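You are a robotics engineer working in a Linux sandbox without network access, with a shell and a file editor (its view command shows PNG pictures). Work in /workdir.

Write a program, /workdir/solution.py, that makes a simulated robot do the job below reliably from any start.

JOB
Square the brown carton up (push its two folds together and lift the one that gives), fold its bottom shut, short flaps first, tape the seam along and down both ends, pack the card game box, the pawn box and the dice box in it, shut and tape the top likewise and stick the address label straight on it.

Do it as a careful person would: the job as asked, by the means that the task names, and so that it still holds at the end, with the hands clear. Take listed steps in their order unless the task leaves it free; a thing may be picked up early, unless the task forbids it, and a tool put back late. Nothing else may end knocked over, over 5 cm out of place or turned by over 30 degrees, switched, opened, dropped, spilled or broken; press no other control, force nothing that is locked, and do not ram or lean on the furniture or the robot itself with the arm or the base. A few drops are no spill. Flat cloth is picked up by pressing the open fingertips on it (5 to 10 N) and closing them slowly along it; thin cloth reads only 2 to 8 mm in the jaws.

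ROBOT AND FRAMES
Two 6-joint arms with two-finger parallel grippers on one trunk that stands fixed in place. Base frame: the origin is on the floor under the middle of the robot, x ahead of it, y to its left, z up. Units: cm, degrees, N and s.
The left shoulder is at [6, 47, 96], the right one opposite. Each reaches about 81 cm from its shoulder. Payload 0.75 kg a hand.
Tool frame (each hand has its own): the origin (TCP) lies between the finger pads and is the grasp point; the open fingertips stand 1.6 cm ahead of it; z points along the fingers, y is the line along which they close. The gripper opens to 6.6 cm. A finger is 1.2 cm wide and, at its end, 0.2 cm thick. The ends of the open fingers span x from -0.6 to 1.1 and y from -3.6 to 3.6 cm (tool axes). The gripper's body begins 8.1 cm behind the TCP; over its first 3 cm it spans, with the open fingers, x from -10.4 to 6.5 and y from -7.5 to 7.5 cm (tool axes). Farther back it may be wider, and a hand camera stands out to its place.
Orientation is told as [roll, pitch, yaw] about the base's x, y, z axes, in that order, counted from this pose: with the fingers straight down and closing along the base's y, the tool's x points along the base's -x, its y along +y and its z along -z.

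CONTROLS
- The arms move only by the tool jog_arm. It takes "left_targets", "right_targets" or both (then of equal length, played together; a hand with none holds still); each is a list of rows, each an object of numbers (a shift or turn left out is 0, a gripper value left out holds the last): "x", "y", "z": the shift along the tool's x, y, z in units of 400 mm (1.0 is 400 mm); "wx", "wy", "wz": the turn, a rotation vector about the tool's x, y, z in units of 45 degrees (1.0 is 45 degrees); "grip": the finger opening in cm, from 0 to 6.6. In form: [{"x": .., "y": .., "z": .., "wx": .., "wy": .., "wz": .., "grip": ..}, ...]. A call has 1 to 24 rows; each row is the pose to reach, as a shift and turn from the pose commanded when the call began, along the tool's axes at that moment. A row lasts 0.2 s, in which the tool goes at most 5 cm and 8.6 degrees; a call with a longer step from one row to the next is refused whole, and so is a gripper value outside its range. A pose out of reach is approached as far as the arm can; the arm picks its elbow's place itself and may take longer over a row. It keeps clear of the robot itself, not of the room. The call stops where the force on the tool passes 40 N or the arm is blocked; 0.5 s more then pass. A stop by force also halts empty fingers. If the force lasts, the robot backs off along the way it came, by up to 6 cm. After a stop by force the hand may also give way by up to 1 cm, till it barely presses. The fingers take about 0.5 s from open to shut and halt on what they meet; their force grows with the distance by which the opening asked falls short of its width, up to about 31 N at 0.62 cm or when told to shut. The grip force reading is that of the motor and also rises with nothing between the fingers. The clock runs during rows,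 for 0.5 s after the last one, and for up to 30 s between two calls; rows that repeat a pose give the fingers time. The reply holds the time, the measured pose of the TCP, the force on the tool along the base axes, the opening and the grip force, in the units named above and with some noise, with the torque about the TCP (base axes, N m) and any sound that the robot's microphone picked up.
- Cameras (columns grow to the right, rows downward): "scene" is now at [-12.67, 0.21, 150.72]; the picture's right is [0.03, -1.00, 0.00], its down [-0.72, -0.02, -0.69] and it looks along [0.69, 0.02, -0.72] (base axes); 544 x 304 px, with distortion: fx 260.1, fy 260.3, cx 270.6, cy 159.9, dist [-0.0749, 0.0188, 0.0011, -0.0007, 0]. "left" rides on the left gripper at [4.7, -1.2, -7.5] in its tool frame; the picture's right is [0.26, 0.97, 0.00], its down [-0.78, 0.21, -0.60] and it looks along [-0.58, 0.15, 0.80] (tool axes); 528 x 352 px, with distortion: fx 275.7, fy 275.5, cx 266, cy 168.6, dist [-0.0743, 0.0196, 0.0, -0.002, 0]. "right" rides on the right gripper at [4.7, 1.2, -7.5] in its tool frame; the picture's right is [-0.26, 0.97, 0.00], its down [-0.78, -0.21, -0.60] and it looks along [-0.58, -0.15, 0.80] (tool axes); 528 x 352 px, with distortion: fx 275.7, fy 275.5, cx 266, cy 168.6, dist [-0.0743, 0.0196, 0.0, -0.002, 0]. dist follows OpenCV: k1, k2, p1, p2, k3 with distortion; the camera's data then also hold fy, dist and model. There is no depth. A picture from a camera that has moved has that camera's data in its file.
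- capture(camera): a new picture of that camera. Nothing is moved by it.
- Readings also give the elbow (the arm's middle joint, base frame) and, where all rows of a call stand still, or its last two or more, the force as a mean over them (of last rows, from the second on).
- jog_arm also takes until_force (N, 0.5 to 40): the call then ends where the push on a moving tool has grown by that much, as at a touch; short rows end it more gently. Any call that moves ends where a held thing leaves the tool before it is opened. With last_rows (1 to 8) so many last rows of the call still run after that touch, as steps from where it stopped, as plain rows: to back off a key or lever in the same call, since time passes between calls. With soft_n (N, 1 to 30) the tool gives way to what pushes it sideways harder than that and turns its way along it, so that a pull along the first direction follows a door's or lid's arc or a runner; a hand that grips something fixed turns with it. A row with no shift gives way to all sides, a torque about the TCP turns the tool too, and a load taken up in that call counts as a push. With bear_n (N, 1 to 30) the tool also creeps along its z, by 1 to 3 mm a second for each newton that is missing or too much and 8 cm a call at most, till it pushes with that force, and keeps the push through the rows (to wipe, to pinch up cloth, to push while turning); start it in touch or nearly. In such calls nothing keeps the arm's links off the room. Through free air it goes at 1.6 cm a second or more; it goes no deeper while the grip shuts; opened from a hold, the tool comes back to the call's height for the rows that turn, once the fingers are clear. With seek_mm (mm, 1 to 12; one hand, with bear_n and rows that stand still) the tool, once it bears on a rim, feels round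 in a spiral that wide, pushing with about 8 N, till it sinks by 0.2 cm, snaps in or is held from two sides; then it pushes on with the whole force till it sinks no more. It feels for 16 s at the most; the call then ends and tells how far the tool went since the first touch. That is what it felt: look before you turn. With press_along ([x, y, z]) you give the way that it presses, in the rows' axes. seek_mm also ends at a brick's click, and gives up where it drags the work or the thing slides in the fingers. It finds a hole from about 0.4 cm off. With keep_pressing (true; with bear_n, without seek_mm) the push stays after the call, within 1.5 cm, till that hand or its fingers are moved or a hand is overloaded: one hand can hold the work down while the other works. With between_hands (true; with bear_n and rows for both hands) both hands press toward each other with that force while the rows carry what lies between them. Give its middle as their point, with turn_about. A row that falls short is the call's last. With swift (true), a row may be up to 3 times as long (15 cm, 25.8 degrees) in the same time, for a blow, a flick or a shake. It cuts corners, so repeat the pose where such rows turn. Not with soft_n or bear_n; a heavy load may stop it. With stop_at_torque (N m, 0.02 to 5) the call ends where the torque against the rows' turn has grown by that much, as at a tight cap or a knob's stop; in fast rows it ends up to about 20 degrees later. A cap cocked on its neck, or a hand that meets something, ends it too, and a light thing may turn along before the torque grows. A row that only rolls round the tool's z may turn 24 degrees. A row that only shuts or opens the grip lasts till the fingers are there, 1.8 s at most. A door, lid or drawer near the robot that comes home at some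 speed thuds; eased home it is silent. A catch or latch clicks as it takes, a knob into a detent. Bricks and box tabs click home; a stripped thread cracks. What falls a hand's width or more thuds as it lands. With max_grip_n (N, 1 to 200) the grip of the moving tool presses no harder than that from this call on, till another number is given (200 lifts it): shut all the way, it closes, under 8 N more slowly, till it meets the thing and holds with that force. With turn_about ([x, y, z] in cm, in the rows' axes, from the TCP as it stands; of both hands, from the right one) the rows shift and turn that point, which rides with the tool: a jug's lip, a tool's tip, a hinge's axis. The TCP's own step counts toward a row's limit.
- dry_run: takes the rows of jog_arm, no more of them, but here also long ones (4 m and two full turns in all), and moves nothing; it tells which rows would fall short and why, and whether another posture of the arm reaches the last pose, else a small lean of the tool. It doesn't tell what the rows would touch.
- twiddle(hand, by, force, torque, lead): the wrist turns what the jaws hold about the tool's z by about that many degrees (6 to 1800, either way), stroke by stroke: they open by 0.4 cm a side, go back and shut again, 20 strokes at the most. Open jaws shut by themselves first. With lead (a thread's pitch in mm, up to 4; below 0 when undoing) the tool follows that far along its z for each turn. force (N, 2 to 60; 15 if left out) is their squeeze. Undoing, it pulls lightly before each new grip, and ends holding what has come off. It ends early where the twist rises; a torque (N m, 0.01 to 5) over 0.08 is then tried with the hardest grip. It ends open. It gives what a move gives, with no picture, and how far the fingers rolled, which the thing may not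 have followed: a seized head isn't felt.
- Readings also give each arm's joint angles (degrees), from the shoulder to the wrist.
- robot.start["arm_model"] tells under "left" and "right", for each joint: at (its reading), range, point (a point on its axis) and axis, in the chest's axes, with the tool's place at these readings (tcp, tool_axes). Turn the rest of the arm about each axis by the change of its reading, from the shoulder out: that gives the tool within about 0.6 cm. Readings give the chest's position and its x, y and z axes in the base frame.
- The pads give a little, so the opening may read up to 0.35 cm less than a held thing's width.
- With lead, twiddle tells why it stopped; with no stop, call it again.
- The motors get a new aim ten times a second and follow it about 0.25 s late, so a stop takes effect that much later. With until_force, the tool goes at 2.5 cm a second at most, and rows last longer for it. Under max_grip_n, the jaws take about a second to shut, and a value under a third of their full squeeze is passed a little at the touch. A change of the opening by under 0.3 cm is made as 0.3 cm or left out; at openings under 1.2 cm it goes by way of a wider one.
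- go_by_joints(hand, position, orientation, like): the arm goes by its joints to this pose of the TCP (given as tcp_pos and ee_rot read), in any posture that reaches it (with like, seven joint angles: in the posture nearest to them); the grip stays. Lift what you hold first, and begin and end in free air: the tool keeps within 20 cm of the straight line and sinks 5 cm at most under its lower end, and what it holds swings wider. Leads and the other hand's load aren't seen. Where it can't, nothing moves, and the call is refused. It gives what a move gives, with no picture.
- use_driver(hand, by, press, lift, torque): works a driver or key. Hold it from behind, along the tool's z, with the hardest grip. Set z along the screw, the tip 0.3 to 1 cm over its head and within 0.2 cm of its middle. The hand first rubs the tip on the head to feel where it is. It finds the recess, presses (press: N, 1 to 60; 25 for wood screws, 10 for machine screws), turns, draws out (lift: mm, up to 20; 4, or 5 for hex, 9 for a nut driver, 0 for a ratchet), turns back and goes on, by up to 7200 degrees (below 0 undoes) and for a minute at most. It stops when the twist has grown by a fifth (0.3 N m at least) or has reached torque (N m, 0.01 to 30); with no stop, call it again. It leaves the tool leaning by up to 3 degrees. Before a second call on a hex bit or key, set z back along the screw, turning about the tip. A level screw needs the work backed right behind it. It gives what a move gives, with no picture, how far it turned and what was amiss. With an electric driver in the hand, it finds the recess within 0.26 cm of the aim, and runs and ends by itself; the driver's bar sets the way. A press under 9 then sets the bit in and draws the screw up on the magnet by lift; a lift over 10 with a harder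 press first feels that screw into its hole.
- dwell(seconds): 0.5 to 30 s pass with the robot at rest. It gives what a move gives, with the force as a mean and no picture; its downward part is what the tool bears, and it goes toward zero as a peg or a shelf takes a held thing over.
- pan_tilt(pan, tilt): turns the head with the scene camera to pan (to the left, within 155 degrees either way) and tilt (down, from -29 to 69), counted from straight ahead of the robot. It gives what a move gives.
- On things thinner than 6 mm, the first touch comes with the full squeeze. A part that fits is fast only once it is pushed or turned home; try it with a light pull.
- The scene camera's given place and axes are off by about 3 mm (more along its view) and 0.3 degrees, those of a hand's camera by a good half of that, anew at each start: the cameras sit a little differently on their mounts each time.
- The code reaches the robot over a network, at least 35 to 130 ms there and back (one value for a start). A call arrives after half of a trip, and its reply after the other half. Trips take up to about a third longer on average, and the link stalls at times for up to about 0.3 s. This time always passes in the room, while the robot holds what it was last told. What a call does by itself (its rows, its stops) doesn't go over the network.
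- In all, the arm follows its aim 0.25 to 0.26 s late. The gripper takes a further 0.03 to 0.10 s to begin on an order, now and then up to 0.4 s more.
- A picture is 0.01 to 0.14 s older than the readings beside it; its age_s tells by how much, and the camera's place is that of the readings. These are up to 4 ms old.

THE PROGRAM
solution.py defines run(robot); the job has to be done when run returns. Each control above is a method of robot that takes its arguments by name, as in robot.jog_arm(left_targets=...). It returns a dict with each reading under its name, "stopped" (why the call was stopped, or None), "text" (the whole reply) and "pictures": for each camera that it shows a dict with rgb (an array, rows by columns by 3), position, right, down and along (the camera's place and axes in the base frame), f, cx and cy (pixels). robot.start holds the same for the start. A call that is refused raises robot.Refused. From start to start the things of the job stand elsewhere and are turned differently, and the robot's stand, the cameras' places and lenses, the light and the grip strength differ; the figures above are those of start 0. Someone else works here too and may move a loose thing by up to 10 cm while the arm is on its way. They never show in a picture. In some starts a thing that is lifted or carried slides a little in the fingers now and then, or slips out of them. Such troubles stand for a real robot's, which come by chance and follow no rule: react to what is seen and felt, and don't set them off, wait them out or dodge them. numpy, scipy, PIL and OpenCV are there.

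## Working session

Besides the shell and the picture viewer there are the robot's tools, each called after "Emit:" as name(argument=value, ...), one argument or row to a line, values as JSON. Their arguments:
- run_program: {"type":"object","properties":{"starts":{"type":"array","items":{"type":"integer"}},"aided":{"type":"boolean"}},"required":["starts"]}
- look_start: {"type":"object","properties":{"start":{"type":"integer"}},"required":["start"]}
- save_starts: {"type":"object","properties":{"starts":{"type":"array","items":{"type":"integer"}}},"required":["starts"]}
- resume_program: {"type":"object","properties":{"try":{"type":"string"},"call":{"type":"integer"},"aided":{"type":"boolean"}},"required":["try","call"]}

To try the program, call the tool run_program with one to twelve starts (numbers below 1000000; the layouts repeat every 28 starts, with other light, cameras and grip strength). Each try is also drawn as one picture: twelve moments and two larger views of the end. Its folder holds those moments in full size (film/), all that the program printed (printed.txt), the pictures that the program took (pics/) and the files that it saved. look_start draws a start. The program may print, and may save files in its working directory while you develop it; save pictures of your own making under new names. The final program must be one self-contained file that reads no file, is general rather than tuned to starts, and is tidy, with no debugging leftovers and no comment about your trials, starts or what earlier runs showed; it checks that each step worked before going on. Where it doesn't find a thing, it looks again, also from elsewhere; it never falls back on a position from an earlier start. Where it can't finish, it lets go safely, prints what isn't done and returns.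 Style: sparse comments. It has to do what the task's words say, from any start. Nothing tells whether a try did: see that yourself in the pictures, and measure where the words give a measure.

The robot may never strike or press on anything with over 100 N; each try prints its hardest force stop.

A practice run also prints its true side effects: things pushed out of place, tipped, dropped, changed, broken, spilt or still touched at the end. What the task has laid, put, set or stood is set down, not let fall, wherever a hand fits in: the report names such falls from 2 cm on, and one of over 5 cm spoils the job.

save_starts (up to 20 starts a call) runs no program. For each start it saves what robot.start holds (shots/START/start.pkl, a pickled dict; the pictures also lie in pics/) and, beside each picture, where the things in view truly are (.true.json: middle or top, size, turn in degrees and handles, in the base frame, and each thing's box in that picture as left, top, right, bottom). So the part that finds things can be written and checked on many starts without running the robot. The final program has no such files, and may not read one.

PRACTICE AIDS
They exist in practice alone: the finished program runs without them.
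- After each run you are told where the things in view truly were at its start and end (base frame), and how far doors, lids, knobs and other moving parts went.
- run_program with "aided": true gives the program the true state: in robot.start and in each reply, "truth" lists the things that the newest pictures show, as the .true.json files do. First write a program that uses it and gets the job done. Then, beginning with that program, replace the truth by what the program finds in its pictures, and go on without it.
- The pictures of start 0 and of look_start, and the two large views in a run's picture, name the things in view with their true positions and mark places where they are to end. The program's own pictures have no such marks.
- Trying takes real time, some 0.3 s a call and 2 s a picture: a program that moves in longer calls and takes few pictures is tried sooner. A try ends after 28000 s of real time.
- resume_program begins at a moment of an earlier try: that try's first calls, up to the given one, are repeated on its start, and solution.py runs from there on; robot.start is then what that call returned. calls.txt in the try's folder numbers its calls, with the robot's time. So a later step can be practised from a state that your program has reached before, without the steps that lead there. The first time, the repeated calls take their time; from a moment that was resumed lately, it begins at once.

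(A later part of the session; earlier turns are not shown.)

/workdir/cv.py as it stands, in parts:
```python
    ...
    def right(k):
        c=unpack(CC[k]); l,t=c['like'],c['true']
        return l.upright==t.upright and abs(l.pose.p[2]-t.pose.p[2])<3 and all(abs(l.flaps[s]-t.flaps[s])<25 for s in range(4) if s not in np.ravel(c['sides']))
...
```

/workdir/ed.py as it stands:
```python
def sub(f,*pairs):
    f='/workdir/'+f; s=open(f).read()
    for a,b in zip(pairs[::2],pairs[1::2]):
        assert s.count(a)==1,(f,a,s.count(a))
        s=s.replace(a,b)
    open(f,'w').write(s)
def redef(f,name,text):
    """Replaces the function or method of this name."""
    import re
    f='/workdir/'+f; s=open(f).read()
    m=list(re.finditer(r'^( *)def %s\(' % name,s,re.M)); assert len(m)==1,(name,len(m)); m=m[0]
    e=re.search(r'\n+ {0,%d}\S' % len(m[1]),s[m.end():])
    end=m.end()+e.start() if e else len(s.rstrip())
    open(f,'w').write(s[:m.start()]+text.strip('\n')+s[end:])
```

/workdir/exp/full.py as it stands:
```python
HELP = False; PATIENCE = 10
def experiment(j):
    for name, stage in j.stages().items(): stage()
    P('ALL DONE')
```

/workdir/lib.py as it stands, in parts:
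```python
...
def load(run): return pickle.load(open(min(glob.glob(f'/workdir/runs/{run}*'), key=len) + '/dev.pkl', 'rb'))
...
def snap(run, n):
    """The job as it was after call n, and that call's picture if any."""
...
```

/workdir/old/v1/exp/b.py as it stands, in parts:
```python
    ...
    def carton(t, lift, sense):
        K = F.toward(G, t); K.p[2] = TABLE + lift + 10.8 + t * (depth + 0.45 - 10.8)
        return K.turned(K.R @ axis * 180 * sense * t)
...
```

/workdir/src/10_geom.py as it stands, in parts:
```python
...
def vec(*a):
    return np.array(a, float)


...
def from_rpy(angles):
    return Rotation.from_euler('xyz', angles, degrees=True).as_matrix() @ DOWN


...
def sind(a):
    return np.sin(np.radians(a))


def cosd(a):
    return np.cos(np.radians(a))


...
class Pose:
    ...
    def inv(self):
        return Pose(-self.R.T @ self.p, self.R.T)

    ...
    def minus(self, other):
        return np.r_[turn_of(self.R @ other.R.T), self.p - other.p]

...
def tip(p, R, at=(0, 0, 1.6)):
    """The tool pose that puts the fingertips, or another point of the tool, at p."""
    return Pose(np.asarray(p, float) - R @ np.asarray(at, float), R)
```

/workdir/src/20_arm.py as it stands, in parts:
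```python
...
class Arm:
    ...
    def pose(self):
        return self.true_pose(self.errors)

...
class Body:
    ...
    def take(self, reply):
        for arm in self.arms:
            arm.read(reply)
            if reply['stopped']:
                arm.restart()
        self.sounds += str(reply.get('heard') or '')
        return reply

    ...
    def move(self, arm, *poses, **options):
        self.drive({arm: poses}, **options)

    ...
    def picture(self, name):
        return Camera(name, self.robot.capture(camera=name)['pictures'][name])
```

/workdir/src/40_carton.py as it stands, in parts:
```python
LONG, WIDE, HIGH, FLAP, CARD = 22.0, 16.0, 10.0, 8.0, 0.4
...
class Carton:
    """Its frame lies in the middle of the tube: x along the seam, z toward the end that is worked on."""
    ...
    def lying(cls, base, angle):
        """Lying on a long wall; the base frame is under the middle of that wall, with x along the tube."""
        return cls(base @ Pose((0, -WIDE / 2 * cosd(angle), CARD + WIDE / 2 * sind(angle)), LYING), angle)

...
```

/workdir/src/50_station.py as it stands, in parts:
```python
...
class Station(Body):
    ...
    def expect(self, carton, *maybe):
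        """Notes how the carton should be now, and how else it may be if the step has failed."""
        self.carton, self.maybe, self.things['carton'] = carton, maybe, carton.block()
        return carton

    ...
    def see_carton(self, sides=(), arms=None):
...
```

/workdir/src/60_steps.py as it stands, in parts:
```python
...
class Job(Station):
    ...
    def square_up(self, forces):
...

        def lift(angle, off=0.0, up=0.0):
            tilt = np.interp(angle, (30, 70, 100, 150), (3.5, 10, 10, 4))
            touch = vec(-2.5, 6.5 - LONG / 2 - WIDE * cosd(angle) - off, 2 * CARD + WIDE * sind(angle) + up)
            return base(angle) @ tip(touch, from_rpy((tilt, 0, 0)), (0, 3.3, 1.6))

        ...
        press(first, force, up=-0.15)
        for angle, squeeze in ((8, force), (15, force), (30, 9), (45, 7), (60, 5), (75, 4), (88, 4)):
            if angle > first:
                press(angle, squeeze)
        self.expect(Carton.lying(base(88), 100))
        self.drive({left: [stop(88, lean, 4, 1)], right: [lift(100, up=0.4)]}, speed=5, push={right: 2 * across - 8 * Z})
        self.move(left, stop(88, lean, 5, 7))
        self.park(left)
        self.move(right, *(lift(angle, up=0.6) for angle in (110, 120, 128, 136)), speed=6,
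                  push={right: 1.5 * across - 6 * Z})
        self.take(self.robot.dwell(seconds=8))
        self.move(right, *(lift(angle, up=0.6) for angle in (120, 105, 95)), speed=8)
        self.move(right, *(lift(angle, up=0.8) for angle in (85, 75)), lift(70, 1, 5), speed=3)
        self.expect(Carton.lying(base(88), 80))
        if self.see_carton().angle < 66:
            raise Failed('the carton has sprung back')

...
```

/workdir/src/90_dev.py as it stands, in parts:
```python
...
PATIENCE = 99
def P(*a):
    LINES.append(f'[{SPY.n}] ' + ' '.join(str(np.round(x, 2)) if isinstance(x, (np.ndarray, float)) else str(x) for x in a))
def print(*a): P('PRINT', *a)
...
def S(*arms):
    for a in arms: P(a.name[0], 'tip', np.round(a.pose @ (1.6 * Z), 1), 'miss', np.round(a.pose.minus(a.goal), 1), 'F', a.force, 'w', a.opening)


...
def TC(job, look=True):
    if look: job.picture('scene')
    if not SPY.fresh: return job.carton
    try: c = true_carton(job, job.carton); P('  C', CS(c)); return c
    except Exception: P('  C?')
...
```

Emit:
resume_program(
  try="113_start301",
  call=40,
  aided=true,
)

```text
start 301: the program ran to its end; ended at 92 s after 14 calls; force stops 0; side effects: swap carton right is still touched; picture: runs/114_start301/film.png
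truly, at the start (base frame, cm): brown carton middle [45.2, -17.6, 76.1], turned -91.0 degrees; card game box middle [33.6, -0.2, 77.0], turned -147.0 degrees; brown carton inside top [40.8, -17.5, 84.2], turned -91.0 degrees; pawn box middle [47.5, 6.5, 77.4], turned -8.0 degrees; dice box middle [31.3, 9.9, 76.9], turned -162.0 degrees; address label middle [56.7, 9.7, 83.4], turned -91.0 degrees; brown carton left bottom flap middle [36.5, -14.4, 76.7], turned to 0.0 degrees (shut 90.0, open 0.0); brown carton front bottom flap middle [36.1, -17.4, 76.1], turned to 0.0 degrees (shut 90.0, open 0.0); brown carton left wall middle [45.3, -14.6, 76.7], turned to 2.0 degrees (shut 90.0, open 0.0); brown carton back bottom flap middle [35.8, -33.4, 77.0], turned to 0.0 degrees (shut 90.0, open 0.0); packing board middle [47.1, -25.6, 75.4], turned -91.0 degrees; brown carton back wall middle [44.9, -33.5, 77.0], turned to 178.0 degrees (shut 90.0, open 0.0); brown carton left top flap middle [54.0, -14.7, 76.7], turned to 0.0 degrees (shut 90.0, open 0.0); brown carton front top flap middle [54.3, -17.7, 76.1], turned to 0.0 degrees (shut 90.0, open 0.0); brown carton back top flap middle [54.0, -33.7, 77.0], turned to 0.0 degrees (shut 90.0, open 0.0); label feeder middle [59.3, 9.7, 79.6], turned -91.0 degrees
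truly, at the end (base frame, cm): brown carton middle [44.5, -43.7, 81.8], turned -91.0 degrees; card game box middle [33.6, -0.2, 77.0], turned -147.0 degrees; pawn box middle [47.5, 6.5, 77.4], turned -8.0 degrees; dice box middle [31.3, 9.9, 76.9], turned -162.0 degrees; address label middle [56.7, 9.7, 83.4], turned -91.0 degrees; brown carton back wall middle [44.8, -31.9, 93.1], turned to 74.8 degrees (shut 90.0, open 0.0); brown carton right wall middle [44.5, -47.3, 93.3], turned to 105.2 degrees (shut 90.0, open 0.0); brown carton back bottom flap middle [35.7, -31.7, 93.1], turned to 0.0 degrees (shut 90.0, open 0.0); brown carton right bottom flap middle [35.8, -47.2, 93.4], turned to 0.0 degrees (shut 90.0, open 0.0); brown carton back top flap middle [54.0, -32.1, 93.0], turned to 0.0 degrees (shut 90.0, open 0.0); brown carton right top flap middle [53.3, -47.5, 93.3], turned to 0.1 degrees (shut 90.0, open 0.0); brown carton front bottom flap middle [35.4, -43.6, 81.9], turned to 0.0 degrees (shut 90.0, open 0.0); brown carton left wall middle [44.8, -28.3, 81.6], turned to 105.2 degrees (shut 90.0, open 0.0); brown carton left bottom flap middle [36.1, -28.2, 81.7], turned to 1.1 degrees (shut 90.0, open 0.0); packing board middle [47.1, -25.6, 75.4], turned -91.0 degrees; blue tape gun middle [45.9, -57.3, 78.8], turned 8.0 degrees
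truly, parts that move: brown carton left bottom flap turns from 90 (shut) to 0 (open) degrees: 0 at the start, 0 to 7.4 on the way, 1.1 at the end; brown carton front bottom flap turns from 90 (shut) to 0 (open) degrees: 0 at the start, 0 to 0 on the way, 0 at the end; brown carton left wall turns from 90 (shut) to 0 (open) degrees: 2 at the start, 2 to 135 on the way, 105.2 at the end; brown carton back bottom flap turns from 90 (shut) to 0 (open) degrees: 0 at the start, 0 to 0 on the way, 0 at the end; brown carton back wall turns from 90 (shut) to 0 (open) degrees: 178 at the start, 45 to 178 on the way, 74.8 at the end; brown carton left top flap turns from 90 (shut) to 0 (open) degrees: 0 at the start, 0 to 0 on the way, 0 at the end; brown carton front top flap turns from 90 (shut) to 0 (open) degrees: 0 at the start, 0 to 1.1 on the way, 1.1 at the end; brown carton back top flap turns from 90 (shut) to 0 (open) degrees: 0 at the start, 0 to 0 on the way, 0 at the end
```

```bash
cd /workdir && ./lg 114_start301 | cut -c1-160; ./pic 3 0.9 114_start301:{41,42,44,45,53,54}
```

```text
runs/114_start301
[42] C [45 -26.2 84] yaw 89.4 z [1 -0.01 -0.01] th 119.6 [0 0 0 1]
[42] r tip [42.6 -29 92.6] miss [0 -0.2 0.1 -0 0.2 -0] F [4.8 1.6 -0.4] w 6.6
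[45] C [44.9 -29.4 84] yaw 89.4 z [1 -0.01 -0.01] th 121.3 [0 0 0 1]
[45] r tip [42.5 -31.9 92.6] miss [0.1 -0 0.2 -0.1 0.1 -0.1] F [5.2 2.6 -0.9] w 6.6
[48] C [44.8 -32 83.7] yaw 89.2 z [1 -0.02 -0.01] th 122.5 [0 0 0 1]
[48] r tip [42.4 -34.6 92.1] miss [0.2 0.3 0.1 -0.1 0.1 -0.1] F [5.5 0.9 -0.9] w 6.6
[51] C [45.1 -34.9 85.7] yaw 89.5 z [1 -0.01 -0.01] th 112.0 [0 0 0 1]
[51] r tip [42.6 -37.2 96] miss [-0.1 -0 0.3 0.1 -0 -0.1] F [0.6 0.5 -2.5] w 6.6
[54] C [45 -37 87.4] yaw 89.1 z [1 -0.02 -0.01] th 105.2 [0 0 0 1]
[54] r tip [42.5 -37.3 99.6] miss [-0.3 -0.1 0.1 -0 -0.1 -0.1] F [1.1 0.6 -3] w 6.6
[54] real time 29.68
```

View /workdir/tmp/m.png

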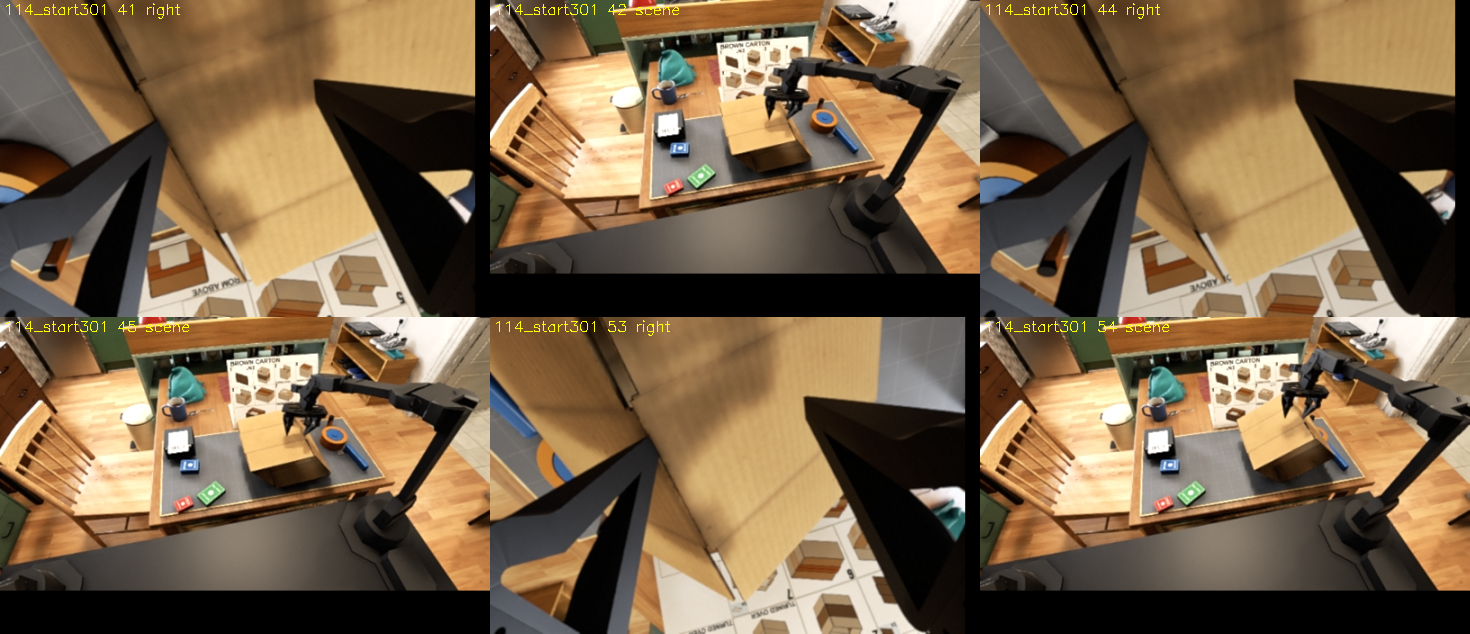

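```bash
cd /workdir && python3 - <<'E'
from ed import *
sub('src/60_steps.py',
'''        def lift(angle, off=0.0, up=0.0):
            tilt = np.interp(angle, (30, 70, 100, 150), (3.5, 10, 10, 4))
''','''        def lift(angle, off=0.0, up=0.0, roll=0):
            tilt = np.interp(angle, (30, 70, 100, 150), (3.5, 10, 10, 4)) - roll
''',
'''        self.move(right, *(lift(angle, up=0.6) for angle in (120, 105, 95)), speed=8)
        self.move(right, *(lift(angle, up=0.8) for angle in (85, 75)), lift(70, 1, 5), speed=3)
''','''        # Rolling on the inner fingertip draws the outer one out of the crease, which may have pinched it.
        self.move(right, lift(136, up=0.6, roll=20), spin=15, push={right: right.push})
        self.move(right, *(lift(angle, up=0.6, roll=20) for angle in (120, 105, 95)), lift(90, up=5, roll=10), speed=5)
''')
E
cat > exp/x.py <<'E'
HELP = False; PATIENCE = 9
def experiment(j):
    self = j; right = j.right
    def shot():
        j.picture('right'); TC(j); S(right)
    B = j.carton.base
    def lift(angle, off=0.0, up=0.0, roll=0):
        tilt = np.interp(angle, (30, 70, 100, 150), (3.5, 10, 10, 4)) - roll
        touch = vec(-2.5, 6.5 - LONG / 2 - WIDE * cosd(angle) - off, 2 * CARD + WIDE * sind(angle) + up)
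        return B @ tip(touch, from_rpy((tilt, 0, 0)), (0, 3.3, 1.6))
    P(B.p, right.goal.minus(lift(136, up=0.6)))
    shot()
    self.move(right, lift(136, up=0.6, roll=20), spin=15, push={right: right.push}); shot()
    self.move(right, *(lift(angle, up=0.6, roll=20) for angle in (120, 105, 95)), lift(90, up=5, roll=10), speed=5); shot()
    self.expect(Carton.lying(B, 80)); self.see_carton()
E
NODRY=1 ./mk exp/x.py 113_start301 39
cat > tmp/q.py <<'E'
from lib import *
import sys
for run in sys.argv[1:]:
  old=load(run)
  d=[int(l.split()[0]) for l in open(f'runs/{run}/calls.txt') if 'dwell' in l][0]
  out=[]
  j,c=snap(run,d); B=j.carton.base
  for n in (d-6,d-5,d-2,d-1,d):
    j,c=snap(run,n); a=j.right
    out.append(np.round((B.inv()@a.pose@vec(0,-3.3,1.6))[1:],1))
  print(run,*out)
E
python3 - $(ls -d runs/113_* runs/109_* runs/104_* | xargs -n1 basename) < tmp/q.py | sed 's/  */ /g'
```

```text
104_start119 [-14. 15.7] [-10.4 16.2] [-7.4 16. ] [ 0.6 11.7] [ 0.6 11.7]
104_start120 [-14.7 15.6] [-10.7 16.1] [-7.7 15.8] [ 0.4 11.6] [ 0.5 11.5]
104_start124 [-11.1 15.8] [-11. 16.6] [-7.5 16.2] [ 0.4 12. ] [ 0.4 12. ]
104_start126 [-14.7 15.6] [-10.7 16.2] [-7.7 15.9] [ 0.6 11.7] [ 0.7 11.6]
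104_start128 [-13.3 15.7] [-10.6 16.2] [-7.4 15.8] [ 0.5 11.6] [ 0.5 11.6]
104_start149 [-14.9 15.8] [-10.6 16.4] [-7.5 16.2] [ 0.6 11.9] [ 0.6 11.9]
104_start153 [-14.7 15.7] [-10.9 16.4] [-7.7 16.1] [ 0.2 11.8] [ 0.3 11.8]
104_start207 [-15. 15.6] [-10.7 16.3] [-7.6 16. ] [ 0.6 11.7] [ 0.6 11.7]
104_start231 [-14.3 15.9] [-10.5 16.5] [-7.2 16.2] [ 0.3 11.9] [ 0.4 11.9]
104_start253 [-14.8 15.8] [-10.7 16.5] [-7.7 16.2] [ 0.2 11.9] [ 0.3 11.9]
104_start271 [-10.3 15.9] [-10.6 16.5] [-7.2 16.1] [ 0.2 11.9] [ 0.3 11.9]
104_start284 [-9.7 15.8] [-10.5 16.4] [-7.2 16.1] [ 0.4 11.9] [ 0.5 11.9]
109_start48 [-14.9 15.7] [-10.9 16.4] [-7.6 16.1] [ 0.7 11.7] [ 0.7 11.7]
109_start49 [-14.4 15.8] [-11.4 16.2] [-7.8 15.9] [ 0.6 11.7] [ 0.6 11.7]
109_start50 [-14.6 15.8] [-10.6 16.3] [-7.2 16. ] [ 0.7 11.7] [ 0.7 11.7]
109_start51 [-14.6 16. ] [-11.3 16.4] [-7.5 16.2] [ 0.4 11.9] [ 0.5 11.9]
109_start52 [-10.8 15.6] [-10.7 16.2] [-7.4 15.8] [ 0.6 11.6] [ 0.6 11.6]
109_start53 [-14. 15.7] [-10.7 16.3] [-7.6 16. ] [ 0.4 11.6] [ 0.4 11.6]
109_start54 [-14.6 15.9] [-10.5 16.4] [-7.4 16. ] [ 0.7 11.8] [ 0.7 11.8]
109_start55 [-8.4 15.8] [-10.6 16.3] [-7.6 16. ] [ 0.4 11.7] [ 0.4 11.7]
109_start76 [-14.9 15.6] [-10.9 16.4] [-7.6 16.2] [ 0.4 11.8] [ 0.4 11.8]
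109_start77 [-14.5 16. ] [-11.3 16.4] [-7.5 16.2] [ 0.4 11.9] [ 0.5 11.9]
109_start78 [-14.7 15.7] [-10.6 16.2] [-7.6 15.9] [ 0.7 11.6] [ 0.8 11.6]
109_start79 [-14.4 15.8] [-11.4 16.2] [-7.7 16. ] [ 0.5 11.6] [ 0.6 11.6]
113_start301 [-14.6 16. ] [-11.1 16.6] [-7. 16.3] [ 0.3 12.1] [ 1. 12.]
113_start76 [-14.9 15.8] [-10.7 16.4] [-7.5 16.1] [ 0.5 11.8] [ 0.5 11.8]
```

Emit:
resume_program(
  try="113_start301",
  call=39,
  aided=true,
)

```text
start 301: the program ran to its end; ended at 90 s after 10 calls; force stops 0; side effects: none; picture: runs/115_start301/film.png
truly, at the start (base frame, cm): brown carton middle [45.2, -17.6, 76.1], turned -91.0 degrees; card game box middle [33.6, -0.2, 77.0], turned -147.0 degrees; brown carton inside top [40.8, -17.5, 84.2], turned -91.0 degrees; pawn box middle [47.5, 6.5, 77.4], turned -8.0 degrees; dice box middle [31.3, 9.9, 76.9], turned -162.0 degrees; address label middle [56.7, 9.7, 83.4], turned -91.0 degrees; brown carton left bottom flap middle [36.5, -14.4, 76.7], turned to 0.0 degrees (shut 90.0, open 0.0); brown carton front bottom flap middle [36.1, -17.4, 76.1], turned to 0.0 degrees (shut 90.0, open 0.0); brown carton left wall middle [45.3, -14.6, 76.7], turned to 2.0 degrees (shut 90.0, open 0.0); brown carton back bottom flap middle [35.8, -33.4, 77.0], turned to 0.0 degrees (shut 90.0, open 0.0); packing board middle [47.1, -25.6, 75.4], turned -91.0 degrees; brown carton back wall middle [44.9, -33.5, 77.0], turned to 178.0 degrees (shut 90.0, open 0.0); brown carton left top flap middle [54.0, -14.7, 76.7], turned to 0.0 degrees (shut 90.0, open 0.0); brown carton front top flap middle [54.3, -17.7, 76.1], turned to 0.0 degrees (shut 90.0, open 0.0); brown carton back top flap middle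 [54.0, -33.7, 77.0], turned to 0.0 degrees (shut 90.0, open 0.0); label feeder middle [59.3, 9.7, 79.6], turned -91.0 degrees
truly, at the end (base frame, cm): brown carton middle [35.3, -56.7, 80.6], turned -70.0 degrees; card game box middle [33.6, -0.2, 77.0], turned -147.0 degrees; pawn box middle [47.5, 6.5, 77.4], turned -8.0 degrees; dice box middle [31.3, 9.9, 76.9], turned -162.0 degrees; address label middle [56.7, 9.7, 83.4], turned -91.0 degrees; brown carton back bottom flap middle [23.7, -55.3, 95.3], turned to 0.0 degrees (shut 90.0, open 0.0); brown carton back wall middle [32.2, -52.1, 96.0], turned to 85.7 degrees (shut 90.0, open 0.0); brown carton back top flap middle [40.7, -48.9, 96.8], turned to 0.0 degrees (shut 90.0, open 0.0); brown carton right bottom flap middle [29.2, -67.7, 90.6], turned to 0.0 degrees (shut 90.0, open 0.0); brown carton left bottom flap middle [22.0, -47.3, 84.7], turned to -1.2 degrees (shut 90.0, open 0.0); brown carton right wall middle [37.4, -64.6, 91.3], turned to 94.3 degrees (shut 90.0, open 0.0); brown carton left wall middle [30.1, -44.2, 85.4], turned to 94.3 degrees (shut 90.0, open 0.0); brown carton right top flap middle [45.5, -61.5, 92.0], turned to 0.1 degrees (shut 90.0, open 0.0); brown carton left top flap middle [38.3, -41.2, 86.1], turned to -0.0 degrees (shut 90.0, open 0.0); brown carton front bottom flap middle [26.8, -60.0, 80.0], turned to 1.0 degrees (shut 90.0, open 0.0)
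truly, parts that move: brown carton left bottom flap turns from 90 (shut) to 0 (open) degrees: 0 at the start, -1.2 to 7.4 on the way, -1.2 at the end; brown carton front bottom flap turns from 90 (shut) to 0 (open) degrees: 0 at the start, 0 to 1 on the way, 1 at the end; brown carton left wall turns from 90 (shut) to 0 (open) degrees: 2 at the start, 2 to 135 on the way, 94.3 at the end; brown carton back bottom flap turns from 90 (shut) to 0 (open) degrees: 0 at the start, 0 to 0 on the way, 0 at the end; brown carton back wall turns from 90 (shut) to 0 (open) degrees: 178 at the start, 45 to 178 on the way, 85.7 at the end; brown carton left top flap turns from 90 (shut) to 0 (open) degrees: 0 at the start, 0 to 0 on the way, -0 at the end; brown carton front top flap turns from 90 (shut) to 0 (open) degrees: 0 at the start, 0 to 0.2 on the way, 0.2 at the end; brown carton back top flap turns from 90 (shut) to 0 (open) degrees: 0 at the start, 0 to 0 on the way, 0 at the end
```

```bash
cd /workdir && ./lg 115_start301 | cut -c1-160; ./pic 3 0.9 115_start301:{40,43,46,41,44,47}
```

```text
runs/115_start301
[39] [45.24 -22.92 75.9] [-0 -0 0 0 0 0]
[41] C [45.4 -16.6 81.9] yaw 90.1 z [1 0 -0] th 135.0 [0 0 0 0]
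[41] r tip [42.9 -18.6 88.2] miss [0.3 -0.8 0.7 0.1 0.6 0.2] F [0.9 -0.7 12.3] w 6.6
[44] C [44.9 -16.8 83.1] yaw 89.3 z [1 -0.01 -0] th 135.0 [0 0 0 0]
[44] r tip [42.3 -17.2 89.5] miss [2.2 -0.4 0.6 -0.6 1.8 0.3] F [-1.3 1.8 9.3] w 6.6
[47] C [44.9 -31.6 86.7] yaw 88.8 z [1 -0.02 -0] th 113.1 [0 0 0 0]
[47] r tip [42.4 -30.6 97.6] miss [0.1 0.2 0.4 -0.1 0.1 -0.1] F [4.5 1.8 -0.3] w 6.6
[49] see [36.5 -57.2 84.3] yaw 99.7 z [0.99 0.17 0] th 91.5 [0 0 0 0] q0.92 err [2.4 -3.6] -10.1 th-3 [0 -0 0 -0]
[49] real time 29.3
```

View /workdir/tmp/m.png

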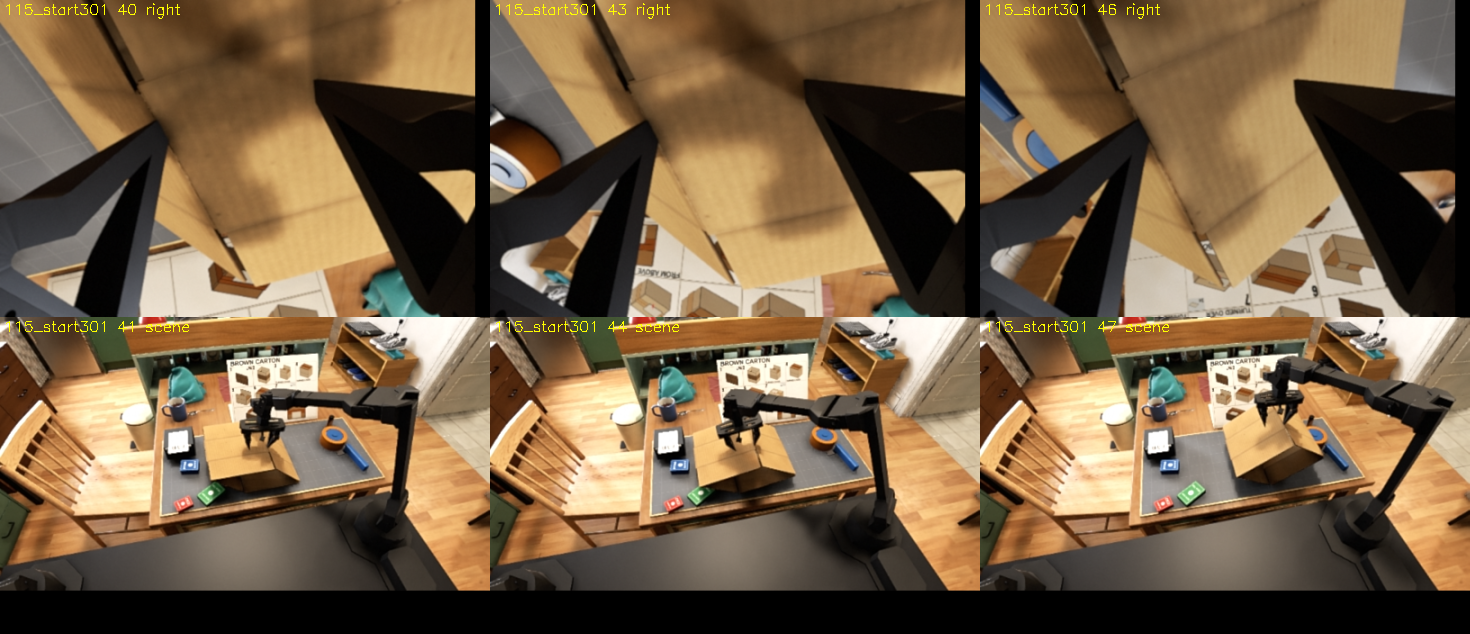

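```bash
cd /workdir && cat src/40_carton.py | head -60; grep -n "^TABLE\|CARD =\|CARD,.*=" src/*.py; python3 - <<'E'
from lib import *
for run,ns in (('113_start76',(19,27,29,43)),('115_start301',(41,))):
  for e in load(run)['log']:
    if e['n'] in ns:
        for k,v in e['truth'].items():
            if 'wall' in k or k=='brown carton': print(run,e['n'],k,{a:b for a,b in v.items() if a in('middle','size','turned_to','turn')})
E
```

```text
LONG, WIDE, HIGH, FLAP, CARD = 22.0, 16.0, 10.0, 8.0, 0.4
FAR_END, NEAR_END, LEFT_SIDE, RIGHT_SIDE = range(4)
ENDS, LONG_SIDES = (FAR_END, NEAR_END), (LEFT_SIDE, RIGHT_SIDE)
LYING = np.array([[0.0, 0, 1], [1, 0, 0], [0, 1, 0]])


class Carton:
    """Its frame lies in the middle of the tube: x along the seam, z toward the end that is worked on."""

    def __init__(self, pose, angle=90.0, flaps=(0, 0, 0, 0), sealed=False):
        self.pose, self.angle, self.flaps, self.sealed = pose, angle, vec(*flaps), sealed

    @classmethod
    def lying(cls, base, angle):
        """Lying on a long wall; the base frame is under the middle of that wall, with x along the tube."""
        return cls(base @ Pose((0, -WIDE / 2 * cosd(angle), CARD + WIDE / 2 * sind(angle)), LYING), angle)

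    @classmethod
    def standing(cls, x, y, yaw, angle, flaps=(0, 0, 0, 0), sealed=False):
        return cls(flat_pose(x, y, yaw, TABLE + HIGH / 2 + 0.05 + (CARD / 2 if sealed else FLAP)), angle, flaps, sealed)

    @property
    def upright(self):
        return self.pose.R[2, 2] > 0.7

    @property
    def base(self):
        return self.pose @ Carton.lying(Pose(), self.angle).pose.inv()

    @property
    def rim(self):
        return self.pose @ Pose(Z * HIGH / 2)

    def other_end(self):
        return Carton(self.pose @ Pose(R=turn(180 * X)), 180 - self.angle)

    def variants(self, sides):
        """The same carton with each of these flaps upright or sprung halfway back."""
        for angles in itertools.product((0, 55), repeat=len(sides)) if sides else ():
            other = Carton(self.pose, self.angle, self.flaps, self.sealed)
            other.flaps[list(sides)] = angles
            yield other

    def wall(self, side):
        """Middle of the wall's inner face, half its length, its direction and its outward normal."""
        slant, sign = vec(-cosd(self.angle), sind(self.angle), 0), 1 - 2 * (side % 2)
        if side >= LEFT_SIDE:
            return sign * slant * WIDE / 2, LONG / 2, X, sign * Y
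        return sign * X * LONG / 2, WIDE / 2, slant, sign * np.cross(slant, Z)

    def flap(self, side, angle, end=1):
        """Middle of the flap's hinge, the way to its free edge and its outward normal."""
        middle, _, _, normal = self.wall(side)
        hinge = middle + normal * CARD / 2 + end * Z * (HIGH / 2 + (0.04 if side >= LEFT_SIDE else -0.3))
        return hinge, end * Z * cosd(angle) - normal * sind(angle), normal * cosd(angle) + end * Z * sind(angle)

    def shape(self):
        faces, weights = [], []
src/10_geom.py:16:TABLE = 75.9
src/40_carton.py:3:LONG, WIDE, HIGH, FLAP, CARD = 22.0, 16.0, 10.0, 8.0, 0.4
113_start76 19 brown carton {'size': [22.0, 10.1, 0.4]}
113_start76 19 brown carton back wall {}
113_start76 27 brown carton {'size': [22.0, 10.1, 0.4]}
113_start76 27 brown carton back wall {}
113_start76 27 brown carton left wall {}
113_start76 29 brown carton {'size': [22.0, 10.1, 0.4]}
113_start76 29 brown carton back wall {}
113_start76 29 brown carton left wall {}
113_start76 43 brown carton {'size': [22.0, 10.1, 0.4]}
113_start76 43 brown carton right wall {}
113_start76 43 brown carton back wall {}
115_start301 41 brown carton {'size': [22.0, 10.1, 0.4]}
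115_start301 41 brown carton back wall {}
115_start301 41 brown carton right wall {}
115_start301 41 brown carton left wall {}
```

```bash
cd /workdir && python3 - <<'E'
from ed import *
sub('src/60_steps.py',
'''        def lift(angle, off=0.0, up=0.0, roll=0):
            tilt = np.interp(angle, (30, 70, 100, 150), (3.5, 10, 10, 4)) - roll
''','''        def lift(angle, off=0.0, up=0.0):
            """The outer fingertip sits in the fold. Far past square that would pinch it, so the inner one takes over."""
            tilt = np.interp(angle, (30, 70, 100, 120), (3.5, 10, 10, -7))
''',
'''        self.move(right, *(lift(angle, up=0.6) for angle in (110, 120, 128, 136)), speed=6,
                  push={right: 1.5 * across - 6 * Z})
''','''        self.move(right, *(lift(angle, up=0.1) for angle in (108, 114, 120, 128, 136)), speed=5,
                  push={right: 1.5 * across - 6 * Z})
''',
'''        # Rolling on the inner fingertip draws the outer one out of the crease, which may have pinched it.
        self.move(right, lift(136, up=0.6, roll=20), spin=15, push={right: right.push})
        self.move(right, *(lift(angle, up=0.6, roll=20) for angle in (120, 105, 95)), lift(90, up=5, roll=10), speed=5)
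''','''        self.move(right, lift(128, up=0.3), lift(120, up=0.3), lift(120, 3.8, 2), lift(120, 6.6, 3), lift(120, 7, 7), speed=5)
''')
E
cat > exp/x.py <<'E'
HELP = False; PATIENCE = 9
def experiment(j):
    self = j; right = j.right
    def shot():
        j.picture('right'); TC(j); S(right)
    B = j.carton.base; across = B.R @ Y
    def lift(angle, off=0.0, up=0.0, roll=0):
        tilt = np.interp(angle, (30, 70, 100, 120), (3.5, 10, 10, -7))
        touch = vec(-2.5, 6.5 - LONG / 2 - WIDE * cosd(angle) - off, 2 * CARD + WIDE * sind(angle) + up)
        return B @ tip(touch, from_rpy((tilt, 0, 0)), (0, 3.3, 1.6))
    shot()
    self.move(right, *(lift(angle, up=0.1) for angle in (108, 114, 120)), speed=5, push={right: 1.5 * across - 6 * Z}); shot()
    self.move(right, *(lift(angle, up=0.1) for angle in (128, 136)), speed=5, push={right: 1.5 * across - 6 * Z}); shot()
    self.take(self.robot.dwell(seconds=8)); S(right)
    self.move(right, lift(128, up=0.3), lift(120, up=0.3), lift(120, 3.8, 2), lift(120, 6.6, 3), lift(120, 7, 7), speed=5); shot()
    self.expect(Carton.lying(B, 80)); self.see_carton()
E
NODRY=1 ./mk exp/x.py 113_start301 37
```

```text
(no output)
```

Emit:
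resume_program(
  try="113_start301",
  call=37,
  aided=true,
)

```text
start 301: the program ran to its end; ended at 90 s after 14 calls; force stops 0; side effects: none; picture: runs/116_start301/film.png
truly, at the start (base frame, cm): brown carton middle [45.2, -17.6, 76.1], turned -91.0 degrees; card game box middle [33.6, -0.2, 77.0], turned -147.0 degrees; brown carton inside top [40.8, -17.5, 84.2], turned -91.0 degrees; pawn box middle [47.5, 6.5, 77.4], turned -8.0 degrees; dice box middle [31.3, 9.9, 76.9], turned -162.0 degrees; address label middle [56.7, 9.7, 83.4], turned -91.0 degrees; brown carton left bottom flap middle [36.5, -14.4, 76.7], turned to 0.0 degrees (shut 90.0, open 0.0); brown carton front bottom flap middle [36.1, -17.4, 76.1], turned to 0.0 degrees (shut 90.0, open 0.0); brown carton left wall middle [45.3, -14.6, 76.7], turned to 2.0 degrees (shut 90.0, open 0.0); brown carton back bottom flap middle [35.8, -33.4, 77.0], turned to 0.0 degrees (shut 90.0, open 0.0); packing board middle [47.1, -25.6, 75.4], turned -91.0 degrees; brown carton back wall middle [44.9, -33.5, 77.0], turned to 178.0 degrees (shut 90.0, open 0.0); brown carton left top flap middle [54.0, -14.7, 76.7], turned to 0.0 degrees (shut 90.0, open 0.0); brown carton front top flap middle [54.3, -17.7, 76.1], turned to 0.0 degrees (shut 90.0, open 0.0); brown carton back top flap middle [54.0, -33.7, 77.0], turned to 0.0 degrees (shut 90.0, open 0.0); label feeder middle [59.3, 9.7, 79.6], turned -91.0 degrees
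truly, at the end (base frame, cm): brown carton middle [45.4, -23.5, 76.1], turned -87.0 degrees; card game box middle [33.6, -0.2, 77.0], turned -147.0 degrees; pawn box middle [47.5, 6.5, 77.4], turned -8.0 degrees; dice box middle [31.3, 9.9, 76.9], turned -162.0 degrees; address label middle [56.7, 9.7, 83.4], turned -91.0 degrees; brown carton right bottom flap middle [37.2, -34.8, 84.3], turned to 0.0 degrees (shut 90.0, open 0.0); brown carton back bottom flap middle [36.3, -23.3, 92.4], turned to 0.0 degrees (shut 90.0, open 0.0); brown carton right wall middle [46.0, -34.3, 84.3], turned to 92.2 degrees (shut 90.0, open 0.0); blue tape gun middle [45.9, -57.2, 78.8], turned 9.0 degrees; brown carton back wall middle [45.4, -22.8, 92.4], turned to 87.8 degrees (shut 90.0, open 0.0); brown carton front bottom flap middle [36.3, -23.9, 76.1], turned to 0.2 degrees (shut 90.0, open 0.0)
truly, parts that move: brown carton left bottom flap turns from 90 (shut) to 0 (open) degrees: 0 at the start, 0 to 7.4 on the way, 1.1 at the end; brown carton front bottom flap turns from 90 (shut) to 0 (open) degrees: 0 at the start, 0 to 0.2 on the way, 0.2 at the end; brown carton left wall turns from 90 (shut) to 0 (open) degrees: 2 at the start, 2 to 135 on the way, 92.2 at the end; brown carton back bottom flap turns from 90 (shut) to 0 (open) degrees: 0 at the start, 0 to 0 on the way, 0 at the end; brown carton back wall turns from 90 (shut) to 0 (open) degrees: 178 at the start, 45 to 178 on the way, 87.8 at the end; brown carton left top flap turns from 90 (shut) to 0 (open) degrees: 0 at the start, 0 to 0 on the way, 0 at the end; brown carton front top flap turns from 90 (shut) to 0 (open) degrees: 0 at the start, 0 to 0.1 on the way, 0.1 at the end; brown carton back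 top flap turns from 90 (shut) to 0 (open) degrees: 0 at the start, 0 to 0 on the way, 0 at the end
```

```bash
cd /workdir && ./lg 116_start301 | cut -c1-160
```

```text
runs/116_start301
[39] C [45.3 -20.5 84.1] yaw 92.3 z [1 0.04 -0] th 102.4 [0 0 0 0]
[39] r tip [42.5 -26.6 92.8] miss [0.5 -0.3 0.5 -0.2 1.2 0.5] F [-3.5 0.7 16] w 6.52
[42] C [45.2 -17.9 83] yaw 92.3 z [1 0.04 -0] th 122.4 [0 0 0 0]
[42] r tip [42.2 -21.5 90.8] miss [1.1 0.1 0.7 -0.5 1.1 -0.3] F [-3 0.8 4.6] w 6.6
[45] C [45.7 -16.6 81.9] yaw 92.7 z [1 0.05 -0] th 135.0 [0 0 0 0]
[45] r tip [42.6 -18.7 88.6] miss [0.4 0.1 0.4 -0.2 0.4 0.2] F [-6 -6.7 13.1] w 6.5
[46] r tip [42.8 -18.5 88.5] miss [0.8 -0.2 0.4 -0.1 0.6 0.2] F [-1.8 -3.3 11.9] w 6.52
[49] C [45.7 -22.3 84.3] yaw 92.9 z [1 0.05 -0] th 92.2 [0 0 0 0]
[49] r tip [42.7 -29.7 98] miss [-0.2 -0.1 0.2 0.1 -0.1 0] F [0.4 0 -3] w 6.6
[51] see [45.6 -22.4 84.3] yaw 92.9 z [1 0.05 0] th 91.9 [0 0 0 0] q0.99 err [-0 -0.1] -0.1 th-0 [0 -0 0 -0]
[51] real time 57.24
```

```bash
cd /workdir; ./mk exp/full.py; timeout 575 ./dryall 2>&1 | grep -v "^1[0-9][0-9] right\|finger finger fold_long" | cut -c1-150 | tail -70
```

```text
== 0 shift 7.68 lean (0, 0) gun (0, 0) gun (0, 0) gun (0, 0) gun (0, 0) gun (0, 0) gun (0, 0) gun (0, 0) gun (0, 0) 
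== 1 shift 6 lean (0, 20) gun (0, 0) gun (0, 0) gun (0, 0) gun (0, 0) gun (0, 0) gun (0, 0) gun (0, 0) gun (0, 0) 
== 2 shift 17.06 lean (0, 0) gun (0, 6) gun (0, 6) gun (0, 6) gun (0, 6) gun (0, 6) gun (0, 6) gun (0, 6) gun (0, 6) 
== 3 shift 6 lean (15, 0) gun (0, 0) gun (0, 0) gun (0, 0) gun (0, 0) gun (0, 0) gun (0, 0) gun (0, 0) gun (0, 0) 
277 left label 1.1 cam pick lower move
== 4 shift 17.03 lean (0, 0) gun (4, 0) gun (4, 0) gun (4, 0) gun (4, 0) gun (4, 0) gun (4, 0) gun (4, 0) gun (4, 0) 
219 right tape gun 1.1 cam insist flip carry
== 5 shift 6 lean (30, 30) gun (0, 0) gun (0, 0) gun (0, 0) gun (0, 0) gun (0, 0) gun (0, 0) gun (0, 0) gun (0, 0) 
== 6 shift 12.8 lean (0, 0) gun (0, 0) gun (0, 0) gun (0, 0) gun (0, 0) gun (0, 0) gun (0, 0) gun (0, 0) gun (0, 0) 
== 7 shift 11.83 lean (0, 0) gun (0, 0) gun (0, 0) gun (0, 0) gun (0, 0) gun (0, 0) gun (0, 0) gun (0, 0) gun (0, 0) 
292 left label 1.1 rail pick lower move
== 8 shift 6.99 lean (0, 5) gun (0, 0) gun (0, 0) gun (0, 0) gun (0, 0) gun (0, 0) gun (0, 0) gun (0, 0) gun (0, 0) 
== 9 shift 6 lean (0, 15) gun (0, 0) gun (0, 0) gun (0, 0) gun (0, 0) gun (0, 0) gun (0, 0) gun (0, 0) gun (0, 0) 
== 10 shift 9.05 lean (0, 0) gun (0, 0) gun (0, 0) gun (0, 0) gun (0, 0) gun (0, 0) gun (0, 0) gun (0, 0) gun (0, 0) 
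== 11 shift 6 lean (0, 10) gun (0, 0) gun (0, 0) gun (0, 0) gun (0, 0) gun (0, 0) gun (0, 0) gun (0, 0) gun (0, 0) 
== 12 shift 15.21 lean (15, 0) gun (0, 3) gun (0, 3) gun (0, 3) gun (0, 3) gun (0, 3) gun (0, 3) gun (0, 3) gun (0, 3) 
219 right tape gun 1.1 cam insist flip carry
== 13 shift 10.75 lean (15, 0) gun (-8, 0) gun (-8, 0) gun (-8, 0) gun (-8, 0) gun (-8, 0) gun (-8, 0) gun (-8, 0) gun (-8, 0) 
== 14 shift 6 lean (0, 15) gun (0, 0) gun (0, 0) gun (0, 0) gun (0, 0) gun (0, 0) gun (0, 0) gun (0, 0) gun (0, 0) 
== 15 shift 15.44 lean (0, 0) gun (0, 0) gun (0, 0) gun (0, 0) gun (0, 0) gun (0, 0) gun (0, 0) gun (0, 0) gun (0, 0) 
219 right tape gun 1.1 cam insist flip carry
== 16 shift 12.96 lean (0, 0) gun (0, 0) gun (0, 0) gun (0, 0) gun (0, 0) gun (0, 0) gun (0, 0) gun (0, 0) gun (0, 0) 
== 17 shift 8.2 lean (0, 0) gun (0, 0) gun (0, 0) gun (0, 0) gun (0, 0) gun (0, 0) gun (0, 0) gun (0, 0) gun (0, 0) 
33 left pawn box 1.1 cam insist square_up press
== 18 shift 6 lean (0, 25) gun (0, 0) gun (0, 0) gun (0, 0) gun (0, 0) gun (0, 0) gun (0, 0) gun (0, 0) gun (0, 0) 
== 19 shift 16.49 lean (0, 0) gun (4, 0) gun (4, 0) gun (4, 0) gun (4, 0) gun (4, 0) gun (4, 0) gun (4, 0) gun (4, 0) 
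219 right tape gun 1.1 cam insist flip carry
== 20 shift 6 lean (0, 0) gun (0, 0) gun (0, 0) gun (0, 0) gun (0, 0) gun (0, 0) gun (0, 0) gun (0, 0) gun (0, 0) 
== 21 shift 6 lean (15, 20) gun (0, 0) gun (0, 0) gun (0, 0) gun (0, 0) gun (0, 0) gun (0, 0) gun (0, 0) gun (0, 0) 
== 22 shift 6 lean (0, 25) gun (0, 0) gun (0, 0) gun (0, 0) gun (0, 0) gun (0, 0) gun (0, 0) gun (0, 0) gun (0, 0) 
== 23 shift 6 lean (15, 25) gun (0, 0) gun (0, 0) gun (0, 0) gun (0, 0) gun (0, 0) gun (0, 0) gun (0, 0) gun (0, 0) 
== 24 shift 16.02 lean (0, 0) gun (0, 0) gun (0, 0) gun (0, 0) gun (0, 0) gun (0, 0) gun (0, 0) gun (0, 0) gun (0, 0) 
219 right tape gun 1.1 cam insist flip carry
== 25 shift 12.59 lean (0, 0) gun (0, 0) gun (0, 0) gun (0, 0) gun (0, 0) gun (0, 0) gun (0, 0) gun (0, 0) gun (0, 0) 
219 right tape gun 1.1 cam insist flip carry
== 26 shift 6 lean (0, 30) gun (0, 0) gun (0, 0) gun (0, 0) gun (0, 0) gun (0, 0) gun (0, 0) gun (0, 0) gun (0, 0) 
== 27 shift 18.2 lean (0, 0) gun (0, 0) gun (0, 0) gun (0, 0) gun (0, 0) gun (0, 0) gun (0, 0) gun (0, 0) gun (0, 0) 
219 right tape gun 1.1 cam insist flip carry
```

```bash
cd /workdir && ./final && python3 flakes.py; cp -r src old/src_117
```

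```text
2108 solution.py
unused ['__matmul__']
attributes only stored []
```

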